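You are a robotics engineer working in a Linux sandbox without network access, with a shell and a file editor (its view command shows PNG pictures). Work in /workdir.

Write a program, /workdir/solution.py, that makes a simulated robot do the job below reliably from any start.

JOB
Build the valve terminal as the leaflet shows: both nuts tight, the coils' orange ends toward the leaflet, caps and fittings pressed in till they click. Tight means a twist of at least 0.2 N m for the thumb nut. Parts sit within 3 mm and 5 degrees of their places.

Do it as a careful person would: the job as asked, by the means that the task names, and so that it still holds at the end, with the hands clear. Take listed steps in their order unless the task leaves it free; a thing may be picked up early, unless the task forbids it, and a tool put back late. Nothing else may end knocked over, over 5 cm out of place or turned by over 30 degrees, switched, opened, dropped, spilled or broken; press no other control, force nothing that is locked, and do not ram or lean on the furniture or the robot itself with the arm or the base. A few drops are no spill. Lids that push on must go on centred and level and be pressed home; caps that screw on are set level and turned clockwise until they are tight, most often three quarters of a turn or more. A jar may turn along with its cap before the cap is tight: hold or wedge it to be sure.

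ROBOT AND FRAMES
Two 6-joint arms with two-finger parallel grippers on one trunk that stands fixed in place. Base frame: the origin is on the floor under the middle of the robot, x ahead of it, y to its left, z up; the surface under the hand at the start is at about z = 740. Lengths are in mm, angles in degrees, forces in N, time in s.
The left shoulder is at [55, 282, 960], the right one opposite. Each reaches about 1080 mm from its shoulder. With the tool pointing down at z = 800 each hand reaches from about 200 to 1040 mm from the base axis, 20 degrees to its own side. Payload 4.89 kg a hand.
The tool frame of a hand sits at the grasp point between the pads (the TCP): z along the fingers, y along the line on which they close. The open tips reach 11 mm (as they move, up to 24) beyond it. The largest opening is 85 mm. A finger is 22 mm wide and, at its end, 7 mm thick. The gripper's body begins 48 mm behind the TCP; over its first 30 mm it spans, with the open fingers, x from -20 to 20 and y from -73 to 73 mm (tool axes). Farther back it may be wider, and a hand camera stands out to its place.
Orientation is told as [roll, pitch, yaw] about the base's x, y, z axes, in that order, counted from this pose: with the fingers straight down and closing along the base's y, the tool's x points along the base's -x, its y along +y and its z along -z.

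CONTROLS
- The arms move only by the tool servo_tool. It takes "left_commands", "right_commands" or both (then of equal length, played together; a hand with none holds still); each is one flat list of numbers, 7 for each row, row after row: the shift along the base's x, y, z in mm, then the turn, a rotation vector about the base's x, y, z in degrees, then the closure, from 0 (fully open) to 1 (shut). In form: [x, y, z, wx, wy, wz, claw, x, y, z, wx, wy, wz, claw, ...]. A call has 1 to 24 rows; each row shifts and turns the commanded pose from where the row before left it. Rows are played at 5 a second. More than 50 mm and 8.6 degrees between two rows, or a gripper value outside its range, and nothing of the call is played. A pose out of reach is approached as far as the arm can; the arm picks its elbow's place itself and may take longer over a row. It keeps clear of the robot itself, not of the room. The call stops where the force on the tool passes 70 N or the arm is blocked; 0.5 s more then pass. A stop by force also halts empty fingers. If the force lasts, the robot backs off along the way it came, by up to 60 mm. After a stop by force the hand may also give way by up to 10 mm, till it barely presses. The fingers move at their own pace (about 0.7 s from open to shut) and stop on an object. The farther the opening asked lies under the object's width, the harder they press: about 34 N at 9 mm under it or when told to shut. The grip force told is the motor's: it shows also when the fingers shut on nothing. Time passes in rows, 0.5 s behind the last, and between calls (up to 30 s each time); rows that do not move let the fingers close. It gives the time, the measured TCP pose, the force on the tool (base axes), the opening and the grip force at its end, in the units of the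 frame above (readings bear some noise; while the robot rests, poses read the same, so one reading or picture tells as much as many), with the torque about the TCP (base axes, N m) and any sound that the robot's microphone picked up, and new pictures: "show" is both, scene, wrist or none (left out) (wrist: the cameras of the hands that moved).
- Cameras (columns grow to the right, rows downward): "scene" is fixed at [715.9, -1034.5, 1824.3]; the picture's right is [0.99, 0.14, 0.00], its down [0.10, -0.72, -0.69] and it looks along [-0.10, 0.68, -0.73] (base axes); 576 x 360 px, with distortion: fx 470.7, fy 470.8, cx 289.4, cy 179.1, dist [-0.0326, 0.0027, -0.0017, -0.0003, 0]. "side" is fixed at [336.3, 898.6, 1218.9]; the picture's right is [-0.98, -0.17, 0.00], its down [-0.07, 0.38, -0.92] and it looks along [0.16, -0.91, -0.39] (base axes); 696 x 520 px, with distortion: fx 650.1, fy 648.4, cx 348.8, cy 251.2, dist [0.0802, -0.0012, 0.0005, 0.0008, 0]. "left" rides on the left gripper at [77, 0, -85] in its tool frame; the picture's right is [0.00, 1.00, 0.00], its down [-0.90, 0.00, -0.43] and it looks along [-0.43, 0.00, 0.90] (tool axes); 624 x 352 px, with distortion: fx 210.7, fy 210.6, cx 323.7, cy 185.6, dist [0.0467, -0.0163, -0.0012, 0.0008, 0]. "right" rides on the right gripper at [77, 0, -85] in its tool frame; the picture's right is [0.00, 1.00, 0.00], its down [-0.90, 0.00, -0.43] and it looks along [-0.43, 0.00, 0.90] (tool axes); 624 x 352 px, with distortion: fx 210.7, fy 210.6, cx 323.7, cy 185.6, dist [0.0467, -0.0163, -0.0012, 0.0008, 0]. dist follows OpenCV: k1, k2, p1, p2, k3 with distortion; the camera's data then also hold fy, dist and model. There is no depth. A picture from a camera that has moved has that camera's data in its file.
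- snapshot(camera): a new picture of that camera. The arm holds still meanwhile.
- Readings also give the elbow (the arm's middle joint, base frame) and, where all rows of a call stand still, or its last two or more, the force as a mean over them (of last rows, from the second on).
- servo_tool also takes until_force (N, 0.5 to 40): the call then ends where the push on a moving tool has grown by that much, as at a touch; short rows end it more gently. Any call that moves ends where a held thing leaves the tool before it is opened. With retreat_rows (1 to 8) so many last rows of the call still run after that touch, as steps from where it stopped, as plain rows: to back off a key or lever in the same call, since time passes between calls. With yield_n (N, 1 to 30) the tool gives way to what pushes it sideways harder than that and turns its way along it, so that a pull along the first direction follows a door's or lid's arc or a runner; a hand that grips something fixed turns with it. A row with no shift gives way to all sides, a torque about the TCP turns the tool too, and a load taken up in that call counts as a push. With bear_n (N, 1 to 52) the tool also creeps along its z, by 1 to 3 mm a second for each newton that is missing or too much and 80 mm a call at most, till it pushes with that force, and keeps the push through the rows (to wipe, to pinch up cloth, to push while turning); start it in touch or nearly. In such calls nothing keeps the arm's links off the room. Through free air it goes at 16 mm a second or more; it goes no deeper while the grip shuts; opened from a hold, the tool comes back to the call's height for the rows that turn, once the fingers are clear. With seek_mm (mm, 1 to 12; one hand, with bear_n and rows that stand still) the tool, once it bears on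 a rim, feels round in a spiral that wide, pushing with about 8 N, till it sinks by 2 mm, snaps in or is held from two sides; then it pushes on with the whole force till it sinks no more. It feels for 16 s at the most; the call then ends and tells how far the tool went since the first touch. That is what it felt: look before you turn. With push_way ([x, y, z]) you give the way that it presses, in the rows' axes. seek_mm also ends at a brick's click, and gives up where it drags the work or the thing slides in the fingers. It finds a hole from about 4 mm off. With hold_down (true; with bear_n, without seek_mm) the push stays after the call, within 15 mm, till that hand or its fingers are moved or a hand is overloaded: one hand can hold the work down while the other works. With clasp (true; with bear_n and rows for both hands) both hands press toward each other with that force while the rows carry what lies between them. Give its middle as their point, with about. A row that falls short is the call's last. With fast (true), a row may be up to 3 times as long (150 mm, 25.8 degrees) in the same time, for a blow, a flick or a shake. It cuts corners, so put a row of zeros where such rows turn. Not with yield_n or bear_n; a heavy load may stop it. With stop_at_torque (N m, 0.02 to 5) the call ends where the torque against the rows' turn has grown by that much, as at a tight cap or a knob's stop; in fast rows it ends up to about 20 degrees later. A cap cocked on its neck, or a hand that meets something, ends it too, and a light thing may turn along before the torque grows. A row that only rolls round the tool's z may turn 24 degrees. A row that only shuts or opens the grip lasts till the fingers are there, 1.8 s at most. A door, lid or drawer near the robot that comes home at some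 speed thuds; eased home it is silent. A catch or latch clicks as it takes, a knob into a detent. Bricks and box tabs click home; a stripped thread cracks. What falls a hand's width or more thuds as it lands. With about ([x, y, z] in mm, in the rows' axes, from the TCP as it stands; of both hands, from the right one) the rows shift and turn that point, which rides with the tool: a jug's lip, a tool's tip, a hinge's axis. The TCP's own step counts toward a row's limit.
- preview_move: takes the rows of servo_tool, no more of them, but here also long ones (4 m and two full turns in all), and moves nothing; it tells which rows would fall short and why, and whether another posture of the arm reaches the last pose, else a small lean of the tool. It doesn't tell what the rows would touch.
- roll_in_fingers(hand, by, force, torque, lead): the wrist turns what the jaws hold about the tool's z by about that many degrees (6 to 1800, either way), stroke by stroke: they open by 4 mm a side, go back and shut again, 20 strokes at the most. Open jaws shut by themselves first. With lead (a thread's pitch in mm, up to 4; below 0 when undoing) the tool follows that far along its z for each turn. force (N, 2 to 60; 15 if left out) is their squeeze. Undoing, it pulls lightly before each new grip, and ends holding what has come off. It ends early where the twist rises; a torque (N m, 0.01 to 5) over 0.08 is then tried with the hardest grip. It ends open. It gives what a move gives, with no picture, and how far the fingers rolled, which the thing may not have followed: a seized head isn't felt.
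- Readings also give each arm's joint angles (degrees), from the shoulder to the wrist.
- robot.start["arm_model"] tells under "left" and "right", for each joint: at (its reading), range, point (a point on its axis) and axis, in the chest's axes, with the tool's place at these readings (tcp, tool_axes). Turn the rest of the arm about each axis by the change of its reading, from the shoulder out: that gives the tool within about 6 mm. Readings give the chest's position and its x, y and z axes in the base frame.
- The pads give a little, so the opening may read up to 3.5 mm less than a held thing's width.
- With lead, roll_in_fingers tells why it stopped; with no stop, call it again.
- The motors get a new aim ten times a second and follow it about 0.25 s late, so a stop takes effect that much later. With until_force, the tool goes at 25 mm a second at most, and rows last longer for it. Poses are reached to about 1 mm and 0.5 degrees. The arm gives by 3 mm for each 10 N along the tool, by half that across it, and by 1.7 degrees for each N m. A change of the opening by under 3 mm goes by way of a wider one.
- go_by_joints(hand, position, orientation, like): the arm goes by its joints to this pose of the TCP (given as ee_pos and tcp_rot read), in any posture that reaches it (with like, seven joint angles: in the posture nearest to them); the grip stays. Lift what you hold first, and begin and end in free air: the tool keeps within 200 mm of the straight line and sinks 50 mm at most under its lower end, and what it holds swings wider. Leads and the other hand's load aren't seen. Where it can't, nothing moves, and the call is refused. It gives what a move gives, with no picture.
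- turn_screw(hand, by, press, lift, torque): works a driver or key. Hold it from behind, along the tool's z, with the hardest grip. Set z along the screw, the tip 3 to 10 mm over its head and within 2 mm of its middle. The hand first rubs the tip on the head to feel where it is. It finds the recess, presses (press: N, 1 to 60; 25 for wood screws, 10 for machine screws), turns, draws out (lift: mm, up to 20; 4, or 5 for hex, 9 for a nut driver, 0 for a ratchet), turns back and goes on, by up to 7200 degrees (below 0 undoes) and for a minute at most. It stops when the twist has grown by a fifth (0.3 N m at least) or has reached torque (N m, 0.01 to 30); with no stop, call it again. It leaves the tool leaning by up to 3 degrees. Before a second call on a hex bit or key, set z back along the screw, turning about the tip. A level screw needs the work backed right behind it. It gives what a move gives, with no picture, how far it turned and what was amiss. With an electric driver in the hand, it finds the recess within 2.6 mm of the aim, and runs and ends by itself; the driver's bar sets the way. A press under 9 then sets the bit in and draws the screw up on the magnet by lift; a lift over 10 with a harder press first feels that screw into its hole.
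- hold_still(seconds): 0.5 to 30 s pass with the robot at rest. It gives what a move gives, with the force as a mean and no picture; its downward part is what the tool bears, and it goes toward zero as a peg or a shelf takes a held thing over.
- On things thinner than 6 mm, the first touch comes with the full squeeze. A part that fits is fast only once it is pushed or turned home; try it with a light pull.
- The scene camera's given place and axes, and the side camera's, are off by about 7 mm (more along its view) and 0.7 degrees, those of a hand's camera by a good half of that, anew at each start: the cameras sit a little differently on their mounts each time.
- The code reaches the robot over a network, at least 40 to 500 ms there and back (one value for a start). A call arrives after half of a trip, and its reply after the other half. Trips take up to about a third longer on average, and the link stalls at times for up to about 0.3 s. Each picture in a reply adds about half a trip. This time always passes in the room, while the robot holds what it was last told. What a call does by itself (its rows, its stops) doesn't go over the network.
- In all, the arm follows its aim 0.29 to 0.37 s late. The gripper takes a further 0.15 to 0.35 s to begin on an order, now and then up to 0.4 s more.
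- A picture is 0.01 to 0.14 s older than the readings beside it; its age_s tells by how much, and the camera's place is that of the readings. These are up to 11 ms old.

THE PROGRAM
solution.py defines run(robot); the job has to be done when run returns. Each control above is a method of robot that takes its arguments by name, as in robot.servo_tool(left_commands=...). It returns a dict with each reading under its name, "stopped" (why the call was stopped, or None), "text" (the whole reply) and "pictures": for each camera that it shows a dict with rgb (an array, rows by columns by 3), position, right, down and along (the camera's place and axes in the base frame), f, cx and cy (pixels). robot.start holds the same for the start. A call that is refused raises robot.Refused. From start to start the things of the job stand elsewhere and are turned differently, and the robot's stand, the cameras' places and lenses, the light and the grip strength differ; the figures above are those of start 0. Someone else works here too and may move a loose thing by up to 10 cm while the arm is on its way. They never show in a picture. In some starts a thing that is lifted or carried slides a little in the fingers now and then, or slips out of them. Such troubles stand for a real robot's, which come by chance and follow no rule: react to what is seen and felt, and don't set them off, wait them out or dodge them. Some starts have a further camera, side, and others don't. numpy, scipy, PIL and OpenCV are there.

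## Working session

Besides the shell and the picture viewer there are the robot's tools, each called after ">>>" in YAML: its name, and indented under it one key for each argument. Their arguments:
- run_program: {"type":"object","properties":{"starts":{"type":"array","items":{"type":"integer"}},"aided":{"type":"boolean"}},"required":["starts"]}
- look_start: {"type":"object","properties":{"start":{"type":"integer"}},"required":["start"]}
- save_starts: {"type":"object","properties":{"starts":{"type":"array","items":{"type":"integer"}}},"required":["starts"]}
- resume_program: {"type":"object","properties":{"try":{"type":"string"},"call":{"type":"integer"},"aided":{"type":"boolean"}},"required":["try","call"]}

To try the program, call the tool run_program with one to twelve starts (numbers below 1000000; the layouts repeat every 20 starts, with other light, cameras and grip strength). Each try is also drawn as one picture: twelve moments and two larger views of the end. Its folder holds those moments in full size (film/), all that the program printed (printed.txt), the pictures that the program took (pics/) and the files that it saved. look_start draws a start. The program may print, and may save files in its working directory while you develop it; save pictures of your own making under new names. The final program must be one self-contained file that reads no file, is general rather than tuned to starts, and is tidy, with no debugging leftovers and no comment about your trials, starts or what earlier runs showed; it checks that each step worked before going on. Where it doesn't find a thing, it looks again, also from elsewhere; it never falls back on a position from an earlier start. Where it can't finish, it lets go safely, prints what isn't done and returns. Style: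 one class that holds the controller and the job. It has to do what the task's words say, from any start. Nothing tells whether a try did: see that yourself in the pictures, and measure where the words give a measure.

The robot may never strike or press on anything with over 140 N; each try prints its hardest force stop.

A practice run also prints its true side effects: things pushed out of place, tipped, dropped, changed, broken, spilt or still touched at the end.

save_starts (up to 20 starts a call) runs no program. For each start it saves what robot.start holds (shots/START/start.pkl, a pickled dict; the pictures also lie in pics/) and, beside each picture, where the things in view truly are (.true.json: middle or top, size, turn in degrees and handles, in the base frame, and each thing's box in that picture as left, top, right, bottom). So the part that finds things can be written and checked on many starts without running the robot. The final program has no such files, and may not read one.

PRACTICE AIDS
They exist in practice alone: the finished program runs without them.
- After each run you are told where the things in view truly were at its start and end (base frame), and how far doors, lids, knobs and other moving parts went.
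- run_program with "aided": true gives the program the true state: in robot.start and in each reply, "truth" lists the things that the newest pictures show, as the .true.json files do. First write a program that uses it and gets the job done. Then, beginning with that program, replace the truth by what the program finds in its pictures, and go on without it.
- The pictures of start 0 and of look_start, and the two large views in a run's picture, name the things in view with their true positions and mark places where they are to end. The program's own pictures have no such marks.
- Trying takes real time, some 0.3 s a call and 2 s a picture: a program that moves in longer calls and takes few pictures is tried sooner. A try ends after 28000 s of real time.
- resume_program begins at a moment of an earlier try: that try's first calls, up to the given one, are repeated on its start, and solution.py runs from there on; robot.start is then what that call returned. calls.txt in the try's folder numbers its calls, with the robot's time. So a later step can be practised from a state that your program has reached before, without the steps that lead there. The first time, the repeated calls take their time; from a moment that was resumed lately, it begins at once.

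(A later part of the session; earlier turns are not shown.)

>>> run_program:
  starts: [11,31,60,61,62,63,64,65,66,67,68,70]
  aided: true

```text
start 11: the program ran to its end; ended at 2854 s after 698 calls; force stops 0; side effects: none; picture: runs/022_start11/film.png
truly, at the start (base frame, mm): blue solenoid valve middle [711.0, 448.0, 772.0], turned -92.0 degrees; solenoid coil middle [664.0, -296.0, 757.0], turned 100.0 degrees; white solenoid valve middle [661.0, 320.0, 776.0], turned 94.0 degrees; solenoid coil middle [486.0, -71.0, 753.0], turned -25.0 degrees; white solenoid valve middle [859.0, 375.0, 772.0], turned 85.0 degrees; solenoid coil middle [730.0, -180.0, 753.0], turned 101.0 degrees; blue solenoid valve middle [784.0, 249.0, 776.0], turned -90.0 degrees; solenoid coil middle [482.0, -293.0, 753.0], turned 81.0 degrees; clamp bar middle [739.0, -10.0, 745.0], turned -90.0 degrees; red coil cap middle [957.0, 280.0, 747.0], turned -82.0 degrees; red coil cap middle [471.0, 2.0, 747.0], turned -13.0 degrees; red coil cap middle [931.0, 325.0, 747.0], turned -69.0 degrees; red coil cap middle [708.0, 49.0, 747.0], turned 88.0 degrees; thumb nut middle [864.0, -32.0, 752.0], turned -177.0 degrees; thumb nut middle [831.0, 146.0, 751.0], turned 131.0 degrees; exhaust silencer middle [891.0, -311.0, 765.0], turned -4.0 degrees
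truly, at the end (base frame, mm): blue solenoid valve middle [642.0, 65.0, 796.0], turned -91.0 degrees; solenoid coil middle [680.0, 15.0, 805.0], turned -90.0 degrees; white solenoid valve middle [642.0, 15.0, 796.0], turned -90.0 degrees; solenoid coil middle [679.0, 64.0, 805.0], turned -90.0 degrees; white solenoid valve middle [642.0, -35.0, 796.0], turned -89.0 degrees; solenoid coil middle [680.0, -84.0, 805.0], turned -90.0 degrees; blue solenoid valve middle [642.0, -85.0, 796.0], turned -90.0 degrees; solenoid coil middle [680.0, -34.0, 805.0], turned -90.0 degrees; clamp bar middle [635.0, -9.0, 797.0], turned -90.0 degrees; red coil cap middle [957.0, 280.0, 747.0], turned -82.0 degrees; red coil cap middle [471.0, 2.0, 747.0], turned -13.0 degrees; red coil cap middle [931.0, 325.0, 747.0], turned -69.0 degrees; red coil cap middle [708.0, 49.0, 747.0], turned 88.0 degrees; thumb nut middle [636.0, -126.0, 810.0], turned 115.0 degrees; thumb nut middle [635.0, 106.0, 810.0], turned 91.0 degrees; exhaust silencer middle [891.0, -311.0, 765.0], turned -4.0 degrees
Trouble: the coil slipped out of the fingers.
Trouble: the coil is the other way up.
Trouble: no coil is to be seen.
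Trouble: no coil is to be seen.
Trouble: no coil is to be seen.
Trouble: no coil is to be seen.
DEV STOP

start 31: the program ran to its end; ended at 2150 s after 475 calls; force stops 0; side effects: none; picture: runs/022_start31/film.png
truly, at the start (base frame, mm): blue solenoid valve middle [711.0, 448.0, 772.0], turned -92.0 degrees; solenoid coil middle [664.0, -296.0, 757.0], turned 100.0 degrees; white solenoid valve middle [661.0, 320.0, 776.0], turned 94.0 degrees; solenoid coil middle [486.0, -71.0, 753.0], turned -25.0 degrees; white solenoid valve middle [859.0, 375.0, 772.0], turned 85.0 degrees; solenoid coil middle [730.0, -180.0, 753.0], turned 101.0 degrees; blue solenoid valve middle [784.0, 249.0, 776.0], turned -90.0 degrees; solenoid coil middle [482.0, -293.0, 753.0], turned 81.0 degrees; clamp bar middle [739.0, -10.0, 745.0], turned -90.0 degrees; red coil cap middle [957.0, 280.0, 747.0], turned -82.0 degrees; red coil cap middle [471.0, 2.0, 747.0], turned -13.0 degrees; red coil cap middle [931.0, 325.0, 747.0], turned -69.0 degrees; red coil cap middle [708.0, 49.0, 747.0], turned 88.0 degrees; thumb nut middle [864.0, -32.0, 752.0], turned -177.0 degrees; thumb nut middle [831.0, 146.0, 751.0], turned 131.0 degrees; exhaust silencer middle [891.0, -311.0, 765.0], turned -4.0 degrees
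truly, at the end (base frame, mm): blue solenoid valve middle [642.0, -85.0, 796.0], turned -89.0 degrees; solenoid coil middle [664.0, -296.0, 757.0], turned 100.0 degrees; white solenoid valve middle [642.0, 15.0, 796.0], turned -90.0 degrees; solenoid coil middle [486.0, -71.0, 753.0], turned -25.0 degrees; white solenoid valve middle [641.0, -35.0, 796.0], turned -90.0 degrees; solenoid coil middle [730.0, -180.0, 753.0], turned 101.0 degrees; blue solenoid valve middle [642.0, 65.0, 796.0], turned -90.0 degrees; solenoid coil middle [482.0, -293.0, 753.0], turned 81.0 degrees; clamp bar middle [636.0, -10.0, 797.0], turned -90.0 degrees; red coil cap middle [957.0, 280.0, 747.0], turned -82.0 degrees; red coil cap middle [471.0, 2.0, 747.0], turned -13.0 degrees; red coil cap middle [931.0, 325.0, 747.0], turned -69.0 degrees; red coil cap middle [708.0, 49.0, 747.0], turned 88.0 degrees; thumb nut middle [720.0, -115.0, 747.0], turned 165.0 degrees; thumb nut middle [636.0, 106.0, 810.0], turned 79.0 degrees; exhaust silencer middle [891.0, -311.0, 765.0], turned -4.0 degrees
Trouble: the blue valve was dropped for practice.
Trouble: the blue valve could not be reached: the fingers met something.
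Trouble: the blue valve could not be taken.
Trouble: the blue valve cannot be gripped where it is.
Trouble: the blue valve cannot be gripped where it is.
Trouble: the nut was dropped for practice.
DEV STOP

start 60: the program ran to its end; ended at 2955 s after 874 calls; force stops 0; side effects: none; picture: runs/022_start60/film.png
truly, at the start (base frame, mm): blue solenoid valve middle [582.0, 278.0, 776.0], turned -90.0 degrees; solenoid coil middle [579.0, -382.0, 757.0], turned -171.0 degrees; white solenoid valve middle [382.0, 173.0, 772.0], turned 15.0 degrees; solenoid coil middle [538.0, -471.0, 753.0], turned 66.0 degrees; white solenoid valve middle [700.0, 246.0, 776.0], turned 103.0 degrees; solenoid coil middle [384.0, -253.0, 753.0], turned 72.0 degrees; blue solenoid valve middle [521.0, 390.0, 772.0], turned 39.0 degrees; solenoid coil middle [446.0, -486.0, 753.0], turned -146.0 degrees; clamp bar middle [619.0, -81.0, 745.0], turned -84.0 degrees; red coil cap middle [633.0, 92.0, 747.0], turned -11.0 degrees; red coil cap middle [633.0, 138.0, 747.0], turned 161.0 degrees; red coil cap middle [428.0, -189.0, 747.0], turned -126.0 degrees; red coil cap middle [433.0, -35.0, 747.0], turned -33.0 degrees; thumb nut middle [636.0, -249.0, 747.0], turned -180.0 degrees; thumb nut middle [728.0, -226.0, 751.0], turned -147.0 degrees; exhaust silencer middle [786.0, -371.0, 765.0], turned -48.0 degrees
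truly, at the end (base frame, mm): blue solenoid valve middle [542.0, -135.0, 796.0], turned -90.0 degrees; solenoid coil middle [580.0, 16.0, 805.0], turned -89.0 degrees; white solenoid valve middle [542.0, -35.0, 796.0], turned -90.0 degrees; solenoid coil middle [580.0, -35.0, 805.0], turned -90.0 degrees; white solenoid valve middle [542.0, -85.0, 796.0], turned -90.0 degrees; solenoid coil middle [580.0, -85.0, 805.0], turned -90.0 degrees; blue solenoid valve middle [541.0, 15.0, 796.0], turned -90.0 degrees; solenoid coil middle [413.0, 49.0, 752.0], turned 0.0 degrees; clamp bar middle [536.0, -59.0, 797.0], turned -90.0 degrees; red coil cap middle [633.0, 92.0, 747.0], turned -11.0 degrees; red coil cap middle [633.0, 138.0, 747.0], turned 161.0 degrees; red coil cap middle [428.0, -189.0, 747.0], turned -126.0 degrees; red coil cap middle [433.0, -35.0, 747.0], turned -33.0 degrees; thumb nut middle [535.0, 56.0, 810.0], turned -179.0 degrees; thumb nut middle [536.0, -176.0, 810.0], turned -163.0 degrees; exhaust silencer middle [786.0, -371.0, 765.0], turned -48.0 degrees
Trouble: the blue valve was dropped for practice.
Trouble: the white valve was dropped for practice.
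Trouble: the white valve cannot be gripped where it is.
Trouble: the nut was dropped for practice.
Trouble: the nut could not be taken.
Trouble: the coil was dropped for practice.
Trouble: there is no room to set the coil down as it is now held.
Trouble: the coil is the other way up.
DEV STOP

start 61: the program ran to its end; ended at 2086 s after 541 calls; force stops 0; side effects: none; picture: runs/022_start61/film.png
truly, at the start (base frame, mm): blue solenoid valve middle [707.0, 420.0, 772.0], turned 33.0 degrees; solenoid coil middle [446.0, -253.0, 753.0], turned 0.0 degrees; white solenoid valve middle [628.0, 242.0, 776.0], turned -61.0 degrees; solenoid coil middle [564.0, -391.0, 757.0], turned 66.0 degrees; white solenoid valve middle [490.0, 389.0, 772.0], turned 100.0 degrees; solenoid coil middle [629.0, -464.0, 753.0], turned -51.0 degrees; blue solenoid valve middle [840.0, 279.0, 772.0], turned -174.0 degrees; solenoid coil middle [846.0, -341.0, 753.0], turned -4.0 degrees; clamp bar middle [640.0, -64.0, 745.0], turned -88.0 degrees; red coil cap middle [391.0, -28.0, 747.0], turned 90.0 degrees; red coil cap middle [655.0, 105.0, 747.0], turned -3.0 degrees; red coil cap middle [458.0, -117.0, 747.0], turned -152.0 degrees; red coil cap middle [794.0, -304.0, 747.0], turned -94.0 degrees; thumb nut middle [734.0, -55.0, 751.0], turned 126.0 degrees; thumb nut middle [456.0, 38.0, 747.0], turned 138.0 degrees; exhaust silencer middle [708.0, -264.0, 751.0], turned 126.0 degrees
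truly, at the end (base frame, mm): blue solenoid valve middle [542.0, -135.0, 796.0], turned -90.0 degrees; solenoid coil middle [580.0, -35.0, 805.0], turned -90.0 degrees; white solenoid valve middle [542.0, -35.0, 796.0], turned -90.0 degrees; solenoid coil middle [581.0, -135.0, 805.0], turned -90.0 degrees; white solenoid valve middle [542.0, -85.0, 796.0], turned -90.0 degrees; solenoid coil middle [580.0, 16.0, 805.0], turned -90.0 degrees; blue solenoid valve middle [542.0, 15.0, 796.0], turned -90.0 degrees; solenoid coil middle [580.0, -85.0, 805.0], turned -89.0 degrees; clamp bar middle [535.0, -60.0, 797.0], turned -90.0 degrees; red coil cap middle [391.0, -28.0, 747.0], turned 90.0 degrees; red coil cap middle [655.0, 105.0, 747.0], turned -3.0 degrees; red coil cap middle [458.0, -117.0, 747.0], turned -152.0 degrees; red coil cap middle [794.0, -304.0, 747.0], turned -94.0 degrees; thumb nut middle [536.0, -176.0, 810.0], turned 145.0 degrees; thumb nut middle [536.0, 56.0, 810.0], turned 108.0 degrees; exhaust silencer middle [707.0, -264.0, 751.0], turned 119.0 degrees
Trouble: the white valve was dropped for practice.
Trouble: the blue valve was dropped for practice.
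Trouble: the nut was dropped for practice.
Trouble: the nut is not on its seat.
Trouble: the coil was dropped for practice.
DEV STOP

start 62: the program ran to its end; ended at 2706 s after 615 calls; force stops 0; side effects: none; picture: runs/022_start62/film.png
truly, at the start (base frame, mm): blue solenoid valve middle [689.0, 324.0, 772.0], turned 83.0 degrees; solenoid coil middle [624.0, -365.0, 755.0], turned 24.0 degrees; white solenoid valve middle [717.0, 32.0, 772.0], turned -126.0 degrees; solenoid coil middle [518.0, -507.0, 753.0], turned 54.0 degrees; white solenoid valve middle [798.0, 178.0, 776.0], turned -90.0 degrees; solenoid coil middle [421.0, -317.0, 753.0], turned 79.0 degrees; blue solenoid valve middle [689.0, 110.0, 776.0], turned -88.0 degrees; solenoid coil middle [538.0, -605.0, 753.0], turned -82.0 degrees; clamp bar middle [712.0, -194.0, 745.0], turned 90.0 degrees; red coil cap middle [927.0, 99.0, 747.0], turned -132.0 degrees; red coil cap middle [846.0, -23.0, 751.0], turned -73.0 degrees; red coil cap middle [547.0, -58.0, 747.0], turned 96.0 degrees; red coil cap middle [554.0, -322.0, 747.0], turned -135.0 degrees; thumb nut middle [956.0, -441.0, 747.0], turned -157.0 degrees; thumb nut middle [839.0, -189.0, 751.0], turned -93.0 degrees; exhaust silencer middle [697.0, -357.0, 765.0], turned -38.0 degrees
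truly, at the end (base frame, mm): blue solenoid valve middle [642.0, -235.0, 796.0], turned -90.0 degrees; solenoid coil middle [624.0, -365.0, 755.0], turned 24.0 degrees; white solenoid valve middle [642.0, -185.0, 796.0], turned -89.0 degrees; solenoid coil middle [518.0, -507.0, 753.0], turned 54.0 degrees; white solenoid valve middle [642.0, -135.0, 796.0], turned -92.0 degrees; solenoid coil middle [421.0, -317.0, 753.0], turned 79.0 degrees; blue solenoid valve middle [642.0, -85.0, 796.0], turned -88.0 degrees; solenoid coil middle [538.0, -605.0, 753.0], turned -82.0 degrees; clamp bar middle [635.0, -160.0, 797.0], turned -90.0 degrees; red coil cap middle [927.0, 99.0, 747.0], turned -132.0 degrees; red coil cap middle [854.0, -23.0, 751.0], turned -76.0 degrees; red coil cap middle [547.0, -58.0, 747.0], turned 96.0 degrees; red coil cap middle [554.0, -322.0, 747.0], turned -135.0 degrees; thumb nut middle [636.0, -44.0, 810.0], turned -166.0 degrees; thumb nut middle [735.0, -270.0, 747.0], turned -2.0 degrees; exhaust silencer middle [697.0, -357.0, 765.0], turned -38.0 degrees
Trouble: the white valve was dropped for practice.
Trouble: there is no room to grip the white valve.
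Trouble: there is no room to grip the white valve.
Trouble: the bar was dropped for practice.
Trouble: the nut was dropped for practice.
Trouble: the nut is not where it was.
Trouble: the nut is not where it was.
DEV STOP

start 63: the program ran to its end; ended at 1908 s after 521 calls; force stops 0; side effects: none; picture: runs/022_start63/film.png
truly, at the start (base frame, mm): blue solenoid valve middle [683.0, 366.0, 772.0], turned -65.0 degrees; solenoid coil middle [631.0, -339.0, 757.0], turned 77.0 degrees; white solenoid valve middle [435.0, -24.0, 772.0], turned 105.0 degrees; solenoid coil middle [452.0, -439.0, 753.0], turned -96.0 degrees; white solenoid valve middle [813.0, 214.0, 772.0], turned 176.0 degrees; solenoid coil middle [843.0, -457.0, 753.0], turned 74.0 degrees; blue solenoid valve middle [530.0, 208.0, 776.0], turned 175.0 degrees; solenoid coil middle [445.0, -320.0, 753.0], turned -74.0 degrees; clamp bar middle [613.0, -98.0, 745.0], turned -92.0 degrees; red coil cap middle [694.0, -95.0, 751.0], turned -127.0 degrees; red coil cap middle [750.0, -8.0, 751.0], turned 91.0 degrees; red coil cap middle [705.0, -261.0, 747.0], turned 124.0 degrees; red coil cap middle [811.0, -326.0, 747.0], turned -34.0 degrees; thumb nut middle [486.0, -165.0, 747.0], turned -164.0 degrees; thumb nut middle [352.0, -90.0, 747.0], turned 94.0 degrees; exhaust silencer middle [745.0, -310.0, 769.0], turned -90.0 degrees
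truly, at the end (base frame, mm): blue solenoid valve middle [541.0, 15.0, 796.0], turned -90.0 degrees; solenoid coil middle [580.0, -135.0, 805.0], turned -90.0 degrees; white solenoid valve middle [541.0, -85.0, 796.0], turned -90.0 degrees; solenoid coil middle [580.0, -36.0, 805.0], turned -90.0 degrees; white solenoid valve middle [542.0, -35.0, 796.0], turned -90.0 degrees; solenoid coil middle [580.0, -86.0, 805.0], turned -90.0 degrees; blue solenoid valve middle [542.0, -135.0, 796.0], turned -90.0 degrees; solenoid coil middle [580.0, 16.0, 805.0], turned -90.0 degrees; clamp bar middle [536.0, -59.0, 797.0], turned -90.0 degrees; red coil cap middle [695.0, -95.0, 751.0], turned -127.0 degrees; red coil cap middle [751.0, -8.0, 751.0], turned 91.0 degrees; red coil cap middle [705.0, -261.0, 747.0], turned 124.0 degrees; red coil cap middle [811.0, -326.0, 747.0], turned -34.0 degrees; thumb nut middle [536.0, -176.0, 810.0], turned -179.0 degrees; thumb nut middle [536.0, 56.0, 810.0], turned 85.0 degrees; exhaust silencer middle [745.0, -310.0, 769.0], turned -90.0 degrees
Trouble: the blue valve was dropped for practice.
Trouble: the blue valve slipped out of the fingers.
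Trouble: the nut was dropped for practice.
Trouble: the coil was dropped for practice.
DEV STOP

start 64: the program ran to its end; ended at 1859 s after 504 calls; force stops 0; side effects: none; picture: runs/022_start64/film.png
truly, at the start (base frame, mm): blue solenoid valve middle [444.0, -83.0, 772.0], turned -16.0 degrees; solenoid coil middle [411.0, -343.0, 753.0], turned 33.0 degrees; white solenoid valve middle [602.0, 306.0, 772.0], turned 180.0 degrees; solenoid coil middle [851.0, -470.0, 753.0], turned -94.0 degrees; white solenoid valve middle [838.0, 257.0, 772.0], turned 72.0 degrees; solenoid coil middle [353.0, -488.0, 753.0], turned 177.0 degrees; blue solenoid valve middle [421.0, 60.0, 772.0], turned -163.0 degrees; solenoid coil middle [397.0, -251.0, 753.0], turned 115.0 degrees; clamp bar middle [613.0, -244.0, 745.0], turned -91.0 degrees; red coil cap middle [816.0, 76.0, 747.0], turned -111.0 degrees; red coil cap middle [732.0, -168.0, 751.0], turned -51.0 degrees; red coil cap middle [716.0, -64.0, 751.0], turned 24.0 degrees; red coil cap middle [677.0, -212.0, 747.0], turned 162.0 degrees; thumb nut middle [718.0, -258.0, 751.0], turned 84.0 degrees; thumb nut middle [740.0, -121.0, 751.0], turned -27.0 degrees; exhaust silencer middle [793.0, -421.0, 765.0], turned -61.0 degrees
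truly, at the end (base frame, mm): blue solenoid valve middle [542.0, -85.0, 796.0], turned -91.0 degrees; solenoid coil middle [580.0, -184.0, 805.0], turned -90.0 degrees; white solenoid valve middle [542.0, -135.0, 796.0], turned -90.0 degrees; solenoid coil middle [580.0, -86.0, 805.0], turned -90.0 degrees; white solenoid valve middle [542.0, -185.0, 796.0], turned -89.0 degrees; solenoid coil middle [580.0, -235.0, 805.0], turned -90.0 degrees; blue solenoid valve middle [542.0, -235.0, 796.0], turned -90.0 degrees; solenoid coil middle [580.0, -135.0, 805.0], turned -90.0 degrees; clamp bar middle [536.0, -160.0, 797.0], turned -90.0 degrees; red coil cap middle [816.0, 76.0, 747.0], turned -111.0 degrees; red coil cap middle [732.0, -168.0, 751.0], turned -51.0 degrees; red coil cap middle [716.0, -64.0, 751.0], turned 24.0 degrees; red coil cap middle [677.0, -212.0, 747.0], turned 162.0 degrees; thumb nut middle [536.0, -44.0, 810.0], turned 94.0 degrees; thumb nut middle [536.0, -276.0, 810.0], turned -179.0 degrees; exhaust silencer middle [793.0, -421.0, 765.0], turned -61.0 degrees
Trouble: the blue valve was dropped for practice.
Trouble: the blue valve could not be reached: the fingers met something.
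Trouble: the nut was dropped for practice.
Trouble: the coil was dropped for practice.
Trouble: the coil was dropped for practice.
DEV STOP

start 65: the program ran to its end; ended at 2634 s after 688 calls; force stops 0; side effects: none; picture: runs/022_start65/film.png
truly, at the start (base frame, mm): blue solenoid valve middle [861.0, 383.0, 772.0], turned 155.0 degrees; solenoid coil middle [666.0, -460.0, 753.0], turned -58.0 degrees; white solenoid valve middle [682.0, 212.0, 776.0], turned -90.0 degrees; solenoid coil middle [748.0, -306.0, 757.0], turned 123.0 degrees; white solenoid valve middle [674.0, 394.0, 772.0], turned 25.0 degrees; solenoid coil middle [546.0, -428.0, 753.0], turned 158.0 degrees; blue solenoid valve middle [503.0, 49.0, 772.0], turned 25.0 degrees; solenoid coil middle [935.0, -302.0, 753.0], turned 131.0 degrees; clamp bar middle [739.0, -60.0, 745.0], turned -90.0 degrees; red coil cap middle [707.0, 13.0, 747.0], turned -164.0 degrees; red coil cap middle [814.0, 10.0, 751.0], turned 165.0 degrees; red coil cap middle [531.0, -92.0, 747.0], turned -130.0 degrees; red coil cap middle [808.0, -194.0, 751.0], turned -99.0 degrees; thumb nut middle [819.0, 89.0, 751.0], turned 71.0 degrees; thumb nut middle [716.0, -229.0, 747.0], turned 162.0 degrees; exhaust silencer middle [585.0, -201.0, 765.0], turned 51.0 degrees
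truly, at the end (base frame, mm): blue solenoid valve middle [642.0, -135.0, 796.0], turned -89.0 degrees; solenoid coil middle [680.0, -35.0, 805.0], turned -90.0 degrees; white solenoid valve middle [642.0, -35.0, 796.0], turned -90.0 degrees; solenoid coil middle [680.0, -85.0, 805.0], turned -90.0 degrees; white solenoid valve middle [642.0, -85.0, 796.0], turned -90.0 degrees; solenoid coil middle [680.0, 14.0, 805.0], turned -90.0 degrees; blue solenoid valve middle [642.0, 15.0, 796.0], turned -90.0 degrees; solenoid coil middle [680.0, -134.0, 805.0], turned -87.0 degrees; clamp bar middle [636.0, -60.0, 797.0], turned -90.0 degrees; red coil cap middle [707.0, 13.0, 747.0], turned -164.0 degrees; red coil cap middle [814.0, 10.0, 751.0], turned 165.0 degrees; red coil cap middle [531.0, -92.0, 747.0], turned -130.0 degrees; red coil cap middle [808.0, -194.0, 751.0], turned -99.0 degrees; thumb nut middle [636.0, 56.0, 810.0], turned 35.0 degrees; thumb nut middle [635.0, -176.0, 810.0], turned 113.0 degrees; exhaust silencer middle [585.0, -201.0, 765.0], turned 51.0 degrees
Trouble: the white valve was dropped for practice.
Trouble: the nut was dropped for practice.
Trouble: the nut slipped out of the fingers.
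Trouble: the coil is not where it was.
Trouble: the coil was dropped for practice.
Trouble: the coil is the other way up.
Trouble: the coil is the other way up.
DEV STOP

start 66: the program ran to its end; ended at 1893 s after 537 calls; force stops 0; side effects: none; picture: runs/022_start66/film.png
truly, at the start (base frame, mm): blue solenoid valve middle [929.0, 257.0, 772.0], turned 110.0 degrees; solenoid coil middle [433.0, -355.0, 753.0], turned -102.0 degrees; white solenoid valve middle [497.0, 304.0, 776.0], turned -123.0 degrees; solenoid coil middle [631.0, -266.0, 753.0], turned -149.0 degrees; white solenoid valve middle [631.0, 296.0, 776.0], turned -123.0 degrees; solenoid coil middle [500.0, -444.0, 753.0], turned -130.0 degrees; blue solenoid valve middle [595.0, 240.0, 776.0], turned -123.0 degrees; solenoid coil middle [588.0, -333.0, 757.0], turned -40.0 degrees; clamp bar middle [684.0, -22.0, 745.0], turned -90.0 degrees; red coil cap middle [731.0, 116.0, 751.0], turned 52.0 degrees; red coil cap middle [523.0, -147.0, 747.0], turned 165.0 degrees; red coil cap middle [733.0, 70.0, 751.0], turned 52.0 degrees; red coil cap middle [408.0, -152.0, 747.0], turned -50.0 degrees; thumb nut middle [675.0, -216.0, 747.0], turned 91.0 degrees; thumb nut middle [738.0, -256.0, 747.0], turned 79.0 degrees; exhaust silencer middle [944.0, -331.0, 765.0], turned 134.0 degrees
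truly, at the end (base frame, mm): blue solenoid valve middle [592.0, -135.0, 796.0], turned -90.0 degrees; solenoid coil middle [630.0, -85.0, 805.0], turned -90.0 degrees; white solenoid valve middle [592.0, -35.0, 796.0], turned -91.0 degrees; solenoid coil middle [630.0, -135.0, 805.0], turned -90.0 degrees; white solenoid valve middle [592.0, -85.0, 796.0], turned -90.0 degrees; solenoid coil middle [630.0, 16.0, 805.0], turned -90.0 degrees; blue solenoid valve middle [592.0, 15.0, 796.0], turned -90.0 degrees; solenoid coil middle [630.0, -36.0, 805.0], turned -90.0 degrees; clamp bar middle [585.0, -59.0, 797.0], turned -90.0 degrees; red coil cap middle [731.0, 116.0, 751.0], turned 52.0 degrees; red coil cap middle [523.0, -147.0, 747.0], turned 165.0 degrees; red coil cap middle [733.0, 70.0, 751.0], turned 52.0 degrees; red coil cap middle [408.0, -152.0, 747.0], turned -50.0 degrees; thumb nut middle [586.0, 56.0, 810.0], turned 147.0 degrees; thumb nut middle [586.0, -176.0, 810.0], turned -8.0 degrees; exhaust silencer middle [944.0, -331.0, 765.0], turned 134.0 degrees
Trouble: the white valve was dropped for practice.
Trouble: the nut was dropped for practice.
Trouble: the coil was dropped for practice.
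Trouble: the coil is not where it was.
Trouble: the coil was dropped for practice.
DEV STOP

start 67: the program ran to its end; ended at 2002 s after 507 calls; force stops 0; side effects: none; picture: runs/022_start67/film.png
truly, at the start (base frame, mm): blue solenoid valve middle [614.0, 525.0, 772.0], turned 146.0 degrees; solenoid coil middle [401.0, -95.0, 753.0], turned -61.0 degrees; white solenoid valve middle [575.0, 357.0, 776.0], turned 23.0 degrees; solenoid coil middle [613.0, -176.0, 753.0], turned 99.0 degrees; white solenoid valve middle [809.0, 471.0, 772.0], turned 159.0 degrees; solenoid coil middle [507.0, -169.0, 753.0], turned -162.0 degrees; blue solenoid valve middle [670.0, 353.0, 776.0], turned 68.0 degrees; solenoid coil middle [727.0, -370.0, 753.0], turned 94.0 degrees; clamp bar middle [685.0, 39.0, 745.0], turned -87.0 degrees; red coil cap middle [794.0, 297.0, 747.0], turned -119.0 degrees; red coil cap middle [747.0, -36.0, 751.0], turned 156.0 degrees; red coil cap middle [525.0, 75.0, 747.0], turned 30.0 degrees; red coil cap middle [746.0, 12.0, 751.0], turned -173.0 degrees; thumb nut middle [477.0, 112.0, 747.0], turned 113.0 degrees; thumb nut middle [520.0, 25.0, 747.0], turned 95.0 degrees; exhaust silencer middle [889.0, -180.0, 765.0], turned -163.0 degrees
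truly, at the end (base frame, mm): blue solenoid valve middle [592.0, 115.0, 796.0], turned -90.0 degrees; solenoid coil middle [630.0, 115.0, 805.0], turned -90.0 degrees; white solenoid valve middle [591.0, 65.0, 796.0], turned -90.0 degrees; solenoid coil middle [630.0, 15.0, 805.0], turned -90.0 degrees; white solenoid valve middle [592.0, 15.0, 796.0], turned -90.0 degrees; solenoid coil middle [630.0, 64.0, 805.0], turned -90.0 degrees; blue solenoid valve middle [592.0, -35.0, 796.0], turned -90.0 degrees; solenoid coil middle [629.0, -36.0, 805.0], turned -90.0 degrees; clamp bar middle [585.0, 39.0, 797.0], turned -90.0 degrees; red coil cap middle [794.0, 297.0, 747.0], turned -119.0 degrees; red coil cap middle [751.0, -35.0, 751.0], turned 155.0 degrees; red coil cap middle [525.0, 75.0, 747.0], turned 30.0 degrees; red coil cap middle [751.0, 13.0, 751.0], turned -174.0 degrees; thumb nut middle [585.0, -76.0, 810.0], turned 175.0 degrees; thumb nut middle [585.0, 156.0, 810.0], turned 66.0 degrees; exhaust silencer middle [889.0, -180.0, 765.0], turned -163.0 degrees
Trouble: the blue valve was dropped for practice.
Trouble: the nut was dropped for practice.
Trouble: the coil was dropped for practice.
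Trouble: the coil was dropped for practice.
DEV STOP

start 68: the program ran to its end; ended at 1842 s after 408 calls; force stops 0; side effects: none; picture: runs/022_start68/film.png
truly, at the start (base frame, mm): blue solenoid valve middle [593.0, 200.0, 776.0], turned -89.0 degrees; solenoid coil middle [651.0, -437.0, 757.0], turned 97.0 degrees; white solenoid valve middle [668.0, 138.0, 776.0], turned -76.0 degrees; solenoid coil middle [377.0, -249.0, 753.0], turned -173.0 degrees; white solenoid valve middle [504.0, 220.0, 772.0], turned 1.0 degrees; solenoid coil middle [854.0, -358.0, 753.0], turned -128.0 degrees; blue solenoid valve middle [689.0, 339.0, 772.0], turned 86.0 degrees; solenoid coil middle [596.0, -517.0, 753.0], turned 135.0 degrees; clamp bar middle [688.0, -95.0, 745.0], turned -90.0 degrees; red coil cap middle [792.0, 14.0, 751.0], turned -45.0 degrees; red coil cap middle [793.0, -97.0, 751.0], turned 75.0 degrees; red coil cap middle [499.0, -8.0, 747.0], turned 154.0 degrees; red coil cap middle [407.0, -169.0, 747.0], turned -23.0 degrees; thumb nut middle [520.0, -200.0, 747.0], turned -131.0 degrees; thumb nut middle [474.0, -134.0, 747.0], turned 47.0 degrees; exhaust silencer middle [654.0, -274.0, 765.0], turned 109.0 degrees
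truly, at the end (base frame, mm): blue solenoid valve middle [592.0, -35.0, 796.0], turned -90.0 degrees; solenoid coil middle [651.0, -437.0, 757.0], turned 97.0 degrees; white solenoid valve middle [591.0, -85.0, 796.0], turned -89.0 degrees; solenoid coil middle [377.0, -249.0, 753.0], turned -173.0 degrees; white solenoid valve middle [592.0, -135.0, 796.0], turned -92.0 degrees; solenoid coil middle [854.0, -358.0, 753.0], turned -128.0 degrees; blue solenoid valve middle [653.0, -124.0, 783.0], turned 158.0 degrees; solenoid coil middle [596.0, -517.0, 753.0], turned 135.0 degrees; clamp bar middle [697.0, -93.0, 745.0], turned -88.0 degrees; red coil cap middle [792.0, 14.0, 751.0], turned -45.0 degrees; red coil cap middle [793.0, -97.0, 751.0], turned 75.0 degrees; red coil cap middle [499.0, -8.0, 747.0], turned 154.0 degrees; red coil cap middle [407.0, -169.0, 747.0], turned -23.0 degrees; thumb nut middle [520.0, -200.0, 747.0], turned -131.0 degrees; thumb nut middle [474.0, -134.0, 747.0], turned 47.0 degrees; exhaust silencer middle [654.0, -274.0, 765.0], turned 109.0 degrees
Trouble: the blue valve was dropped for practice.
Trouble: no blue valve is to be seen.
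Trouble: no blue valve is to be seen.
Trouble: the blue valve is not where it was.
DEV STOP

start 70: the program ran to its end; ended at 1641 s after 347 calls; force stops 0; side effects: none; picture: runs/022_start70/film.png
truly, at the start (base frame, mm): blue solenoid valve middle [604.0, 217.0, 776.0], turned 90.0 degrees; solenoid coil middle [598.0, -401.0, 757.0], turned 121.0 degrees; white solenoid valve middle [404.0, 78.0, 772.0], turned 63.0 degrees; solenoid coil middle [677.0, -458.0, 757.0], turned -119.0 degrees; white solenoid valve middle [563.0, 371.0, 772.0], turned 97.0 degrees; solenoid coil middle [661.0, -394.0, 757.0], turned 34.0 degrees; blue solenoid valve middle [730.0, 154.0, 776.0], turned 137.0 degrees; solenoid coil middle [445.0, -187.0, 753.0], turned 0.0 degrees; clamp bar middle [666.0, -101.0, 745.0], turned -94.0 degrees; red coil cap middle [892.0, 162.0, 747.0], turned -154.0 degrees; red coil cap middle [439.0, -15.0, 747.0], turned 29.0 degrees; red coil cap middle [678.0, 61.0, 747.0], turned 47.0 degrees; red coil cap middle [781.0, -207.0, 751.0], turned -106.0 degrees; thumb nut middle [595.0, -328.0, 747.0], turned -146.0 degrees; thumb nut middle [370.0, -143.0, 747.0], turned -169.0 degrees; exhaust silencer middle [365.0, -396.0, 765.0], turned -114.0 degrees
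truly, at the end (base frame, mm): blue solenoid valve middle [677.0, -90.0, 767.0], turned 0.0 degrees; solenoid coil middle [598.0, -401.0, 757.0], turned 121.0 degrees; white solenoid valve middle [592.0, -85.0, 796.0], turned -88.0 degrees; solenoid coil middle [677.0, -458.0, 757.0], turned -119.0 degrees; white solenoid valve middle [593.0, -135.0, 796.0], turned -92.0 degrees; solenoid coil middle [661.0, -394.0, 757.0], turned 34.0 degrees; blue solenoid valve middle [592.0, -34.0, 796.0], turned -90.0 degrees; solenoid coil middle [445.0, -187.0, 753.0], turned 0.0 degrees; clamp bar middle [666.0, -101.0, 745.0], turned -94.0 degrees; red coil cap middle [892.0, 162.0, 747.0], turned -154.0 degrees; red coil cap middle [439.0, -15.0, 747.0], turned 29.0 degrees; red coil cap middle [678.0, 61.0, 747.0], turned 47.0 degrees; red coil cap middle [781.0, -207.0, 751.0], turned -106.0 degrees; thumb nut middle [595.0, -328.0, 747.0], turned -146.0 degrees; thumb nut middle [370.0, -143.0, 747.0], turned -169.0 degrees; exhaust silencer middle [365.0, -396.0, 765.0], turned -114.0 degrees
Trouble: the blue valve was dropped for practice.
Trouble: the blue valve could not be taken.
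Trouble: the blue valve is not where it was.
Trouble: the blue valve is not where it was put.
DEV STOP
```

```bash
cd /workdir; ls; wc -l src/*
```

```text
dev
pics
runs
shots
solution.py
src
src_v1
src_v2
src_v4
src_v5
start0
tmp
  136 src/a_geom.py
  234 src/b_models.py
  162 src/c_see.py
  153 src/d_ctrl.py
  214 src/e_find.py
  126 src/f_plan.py
  127 src/g_job.py
  465 src/h_hand.py
 1617 total
```

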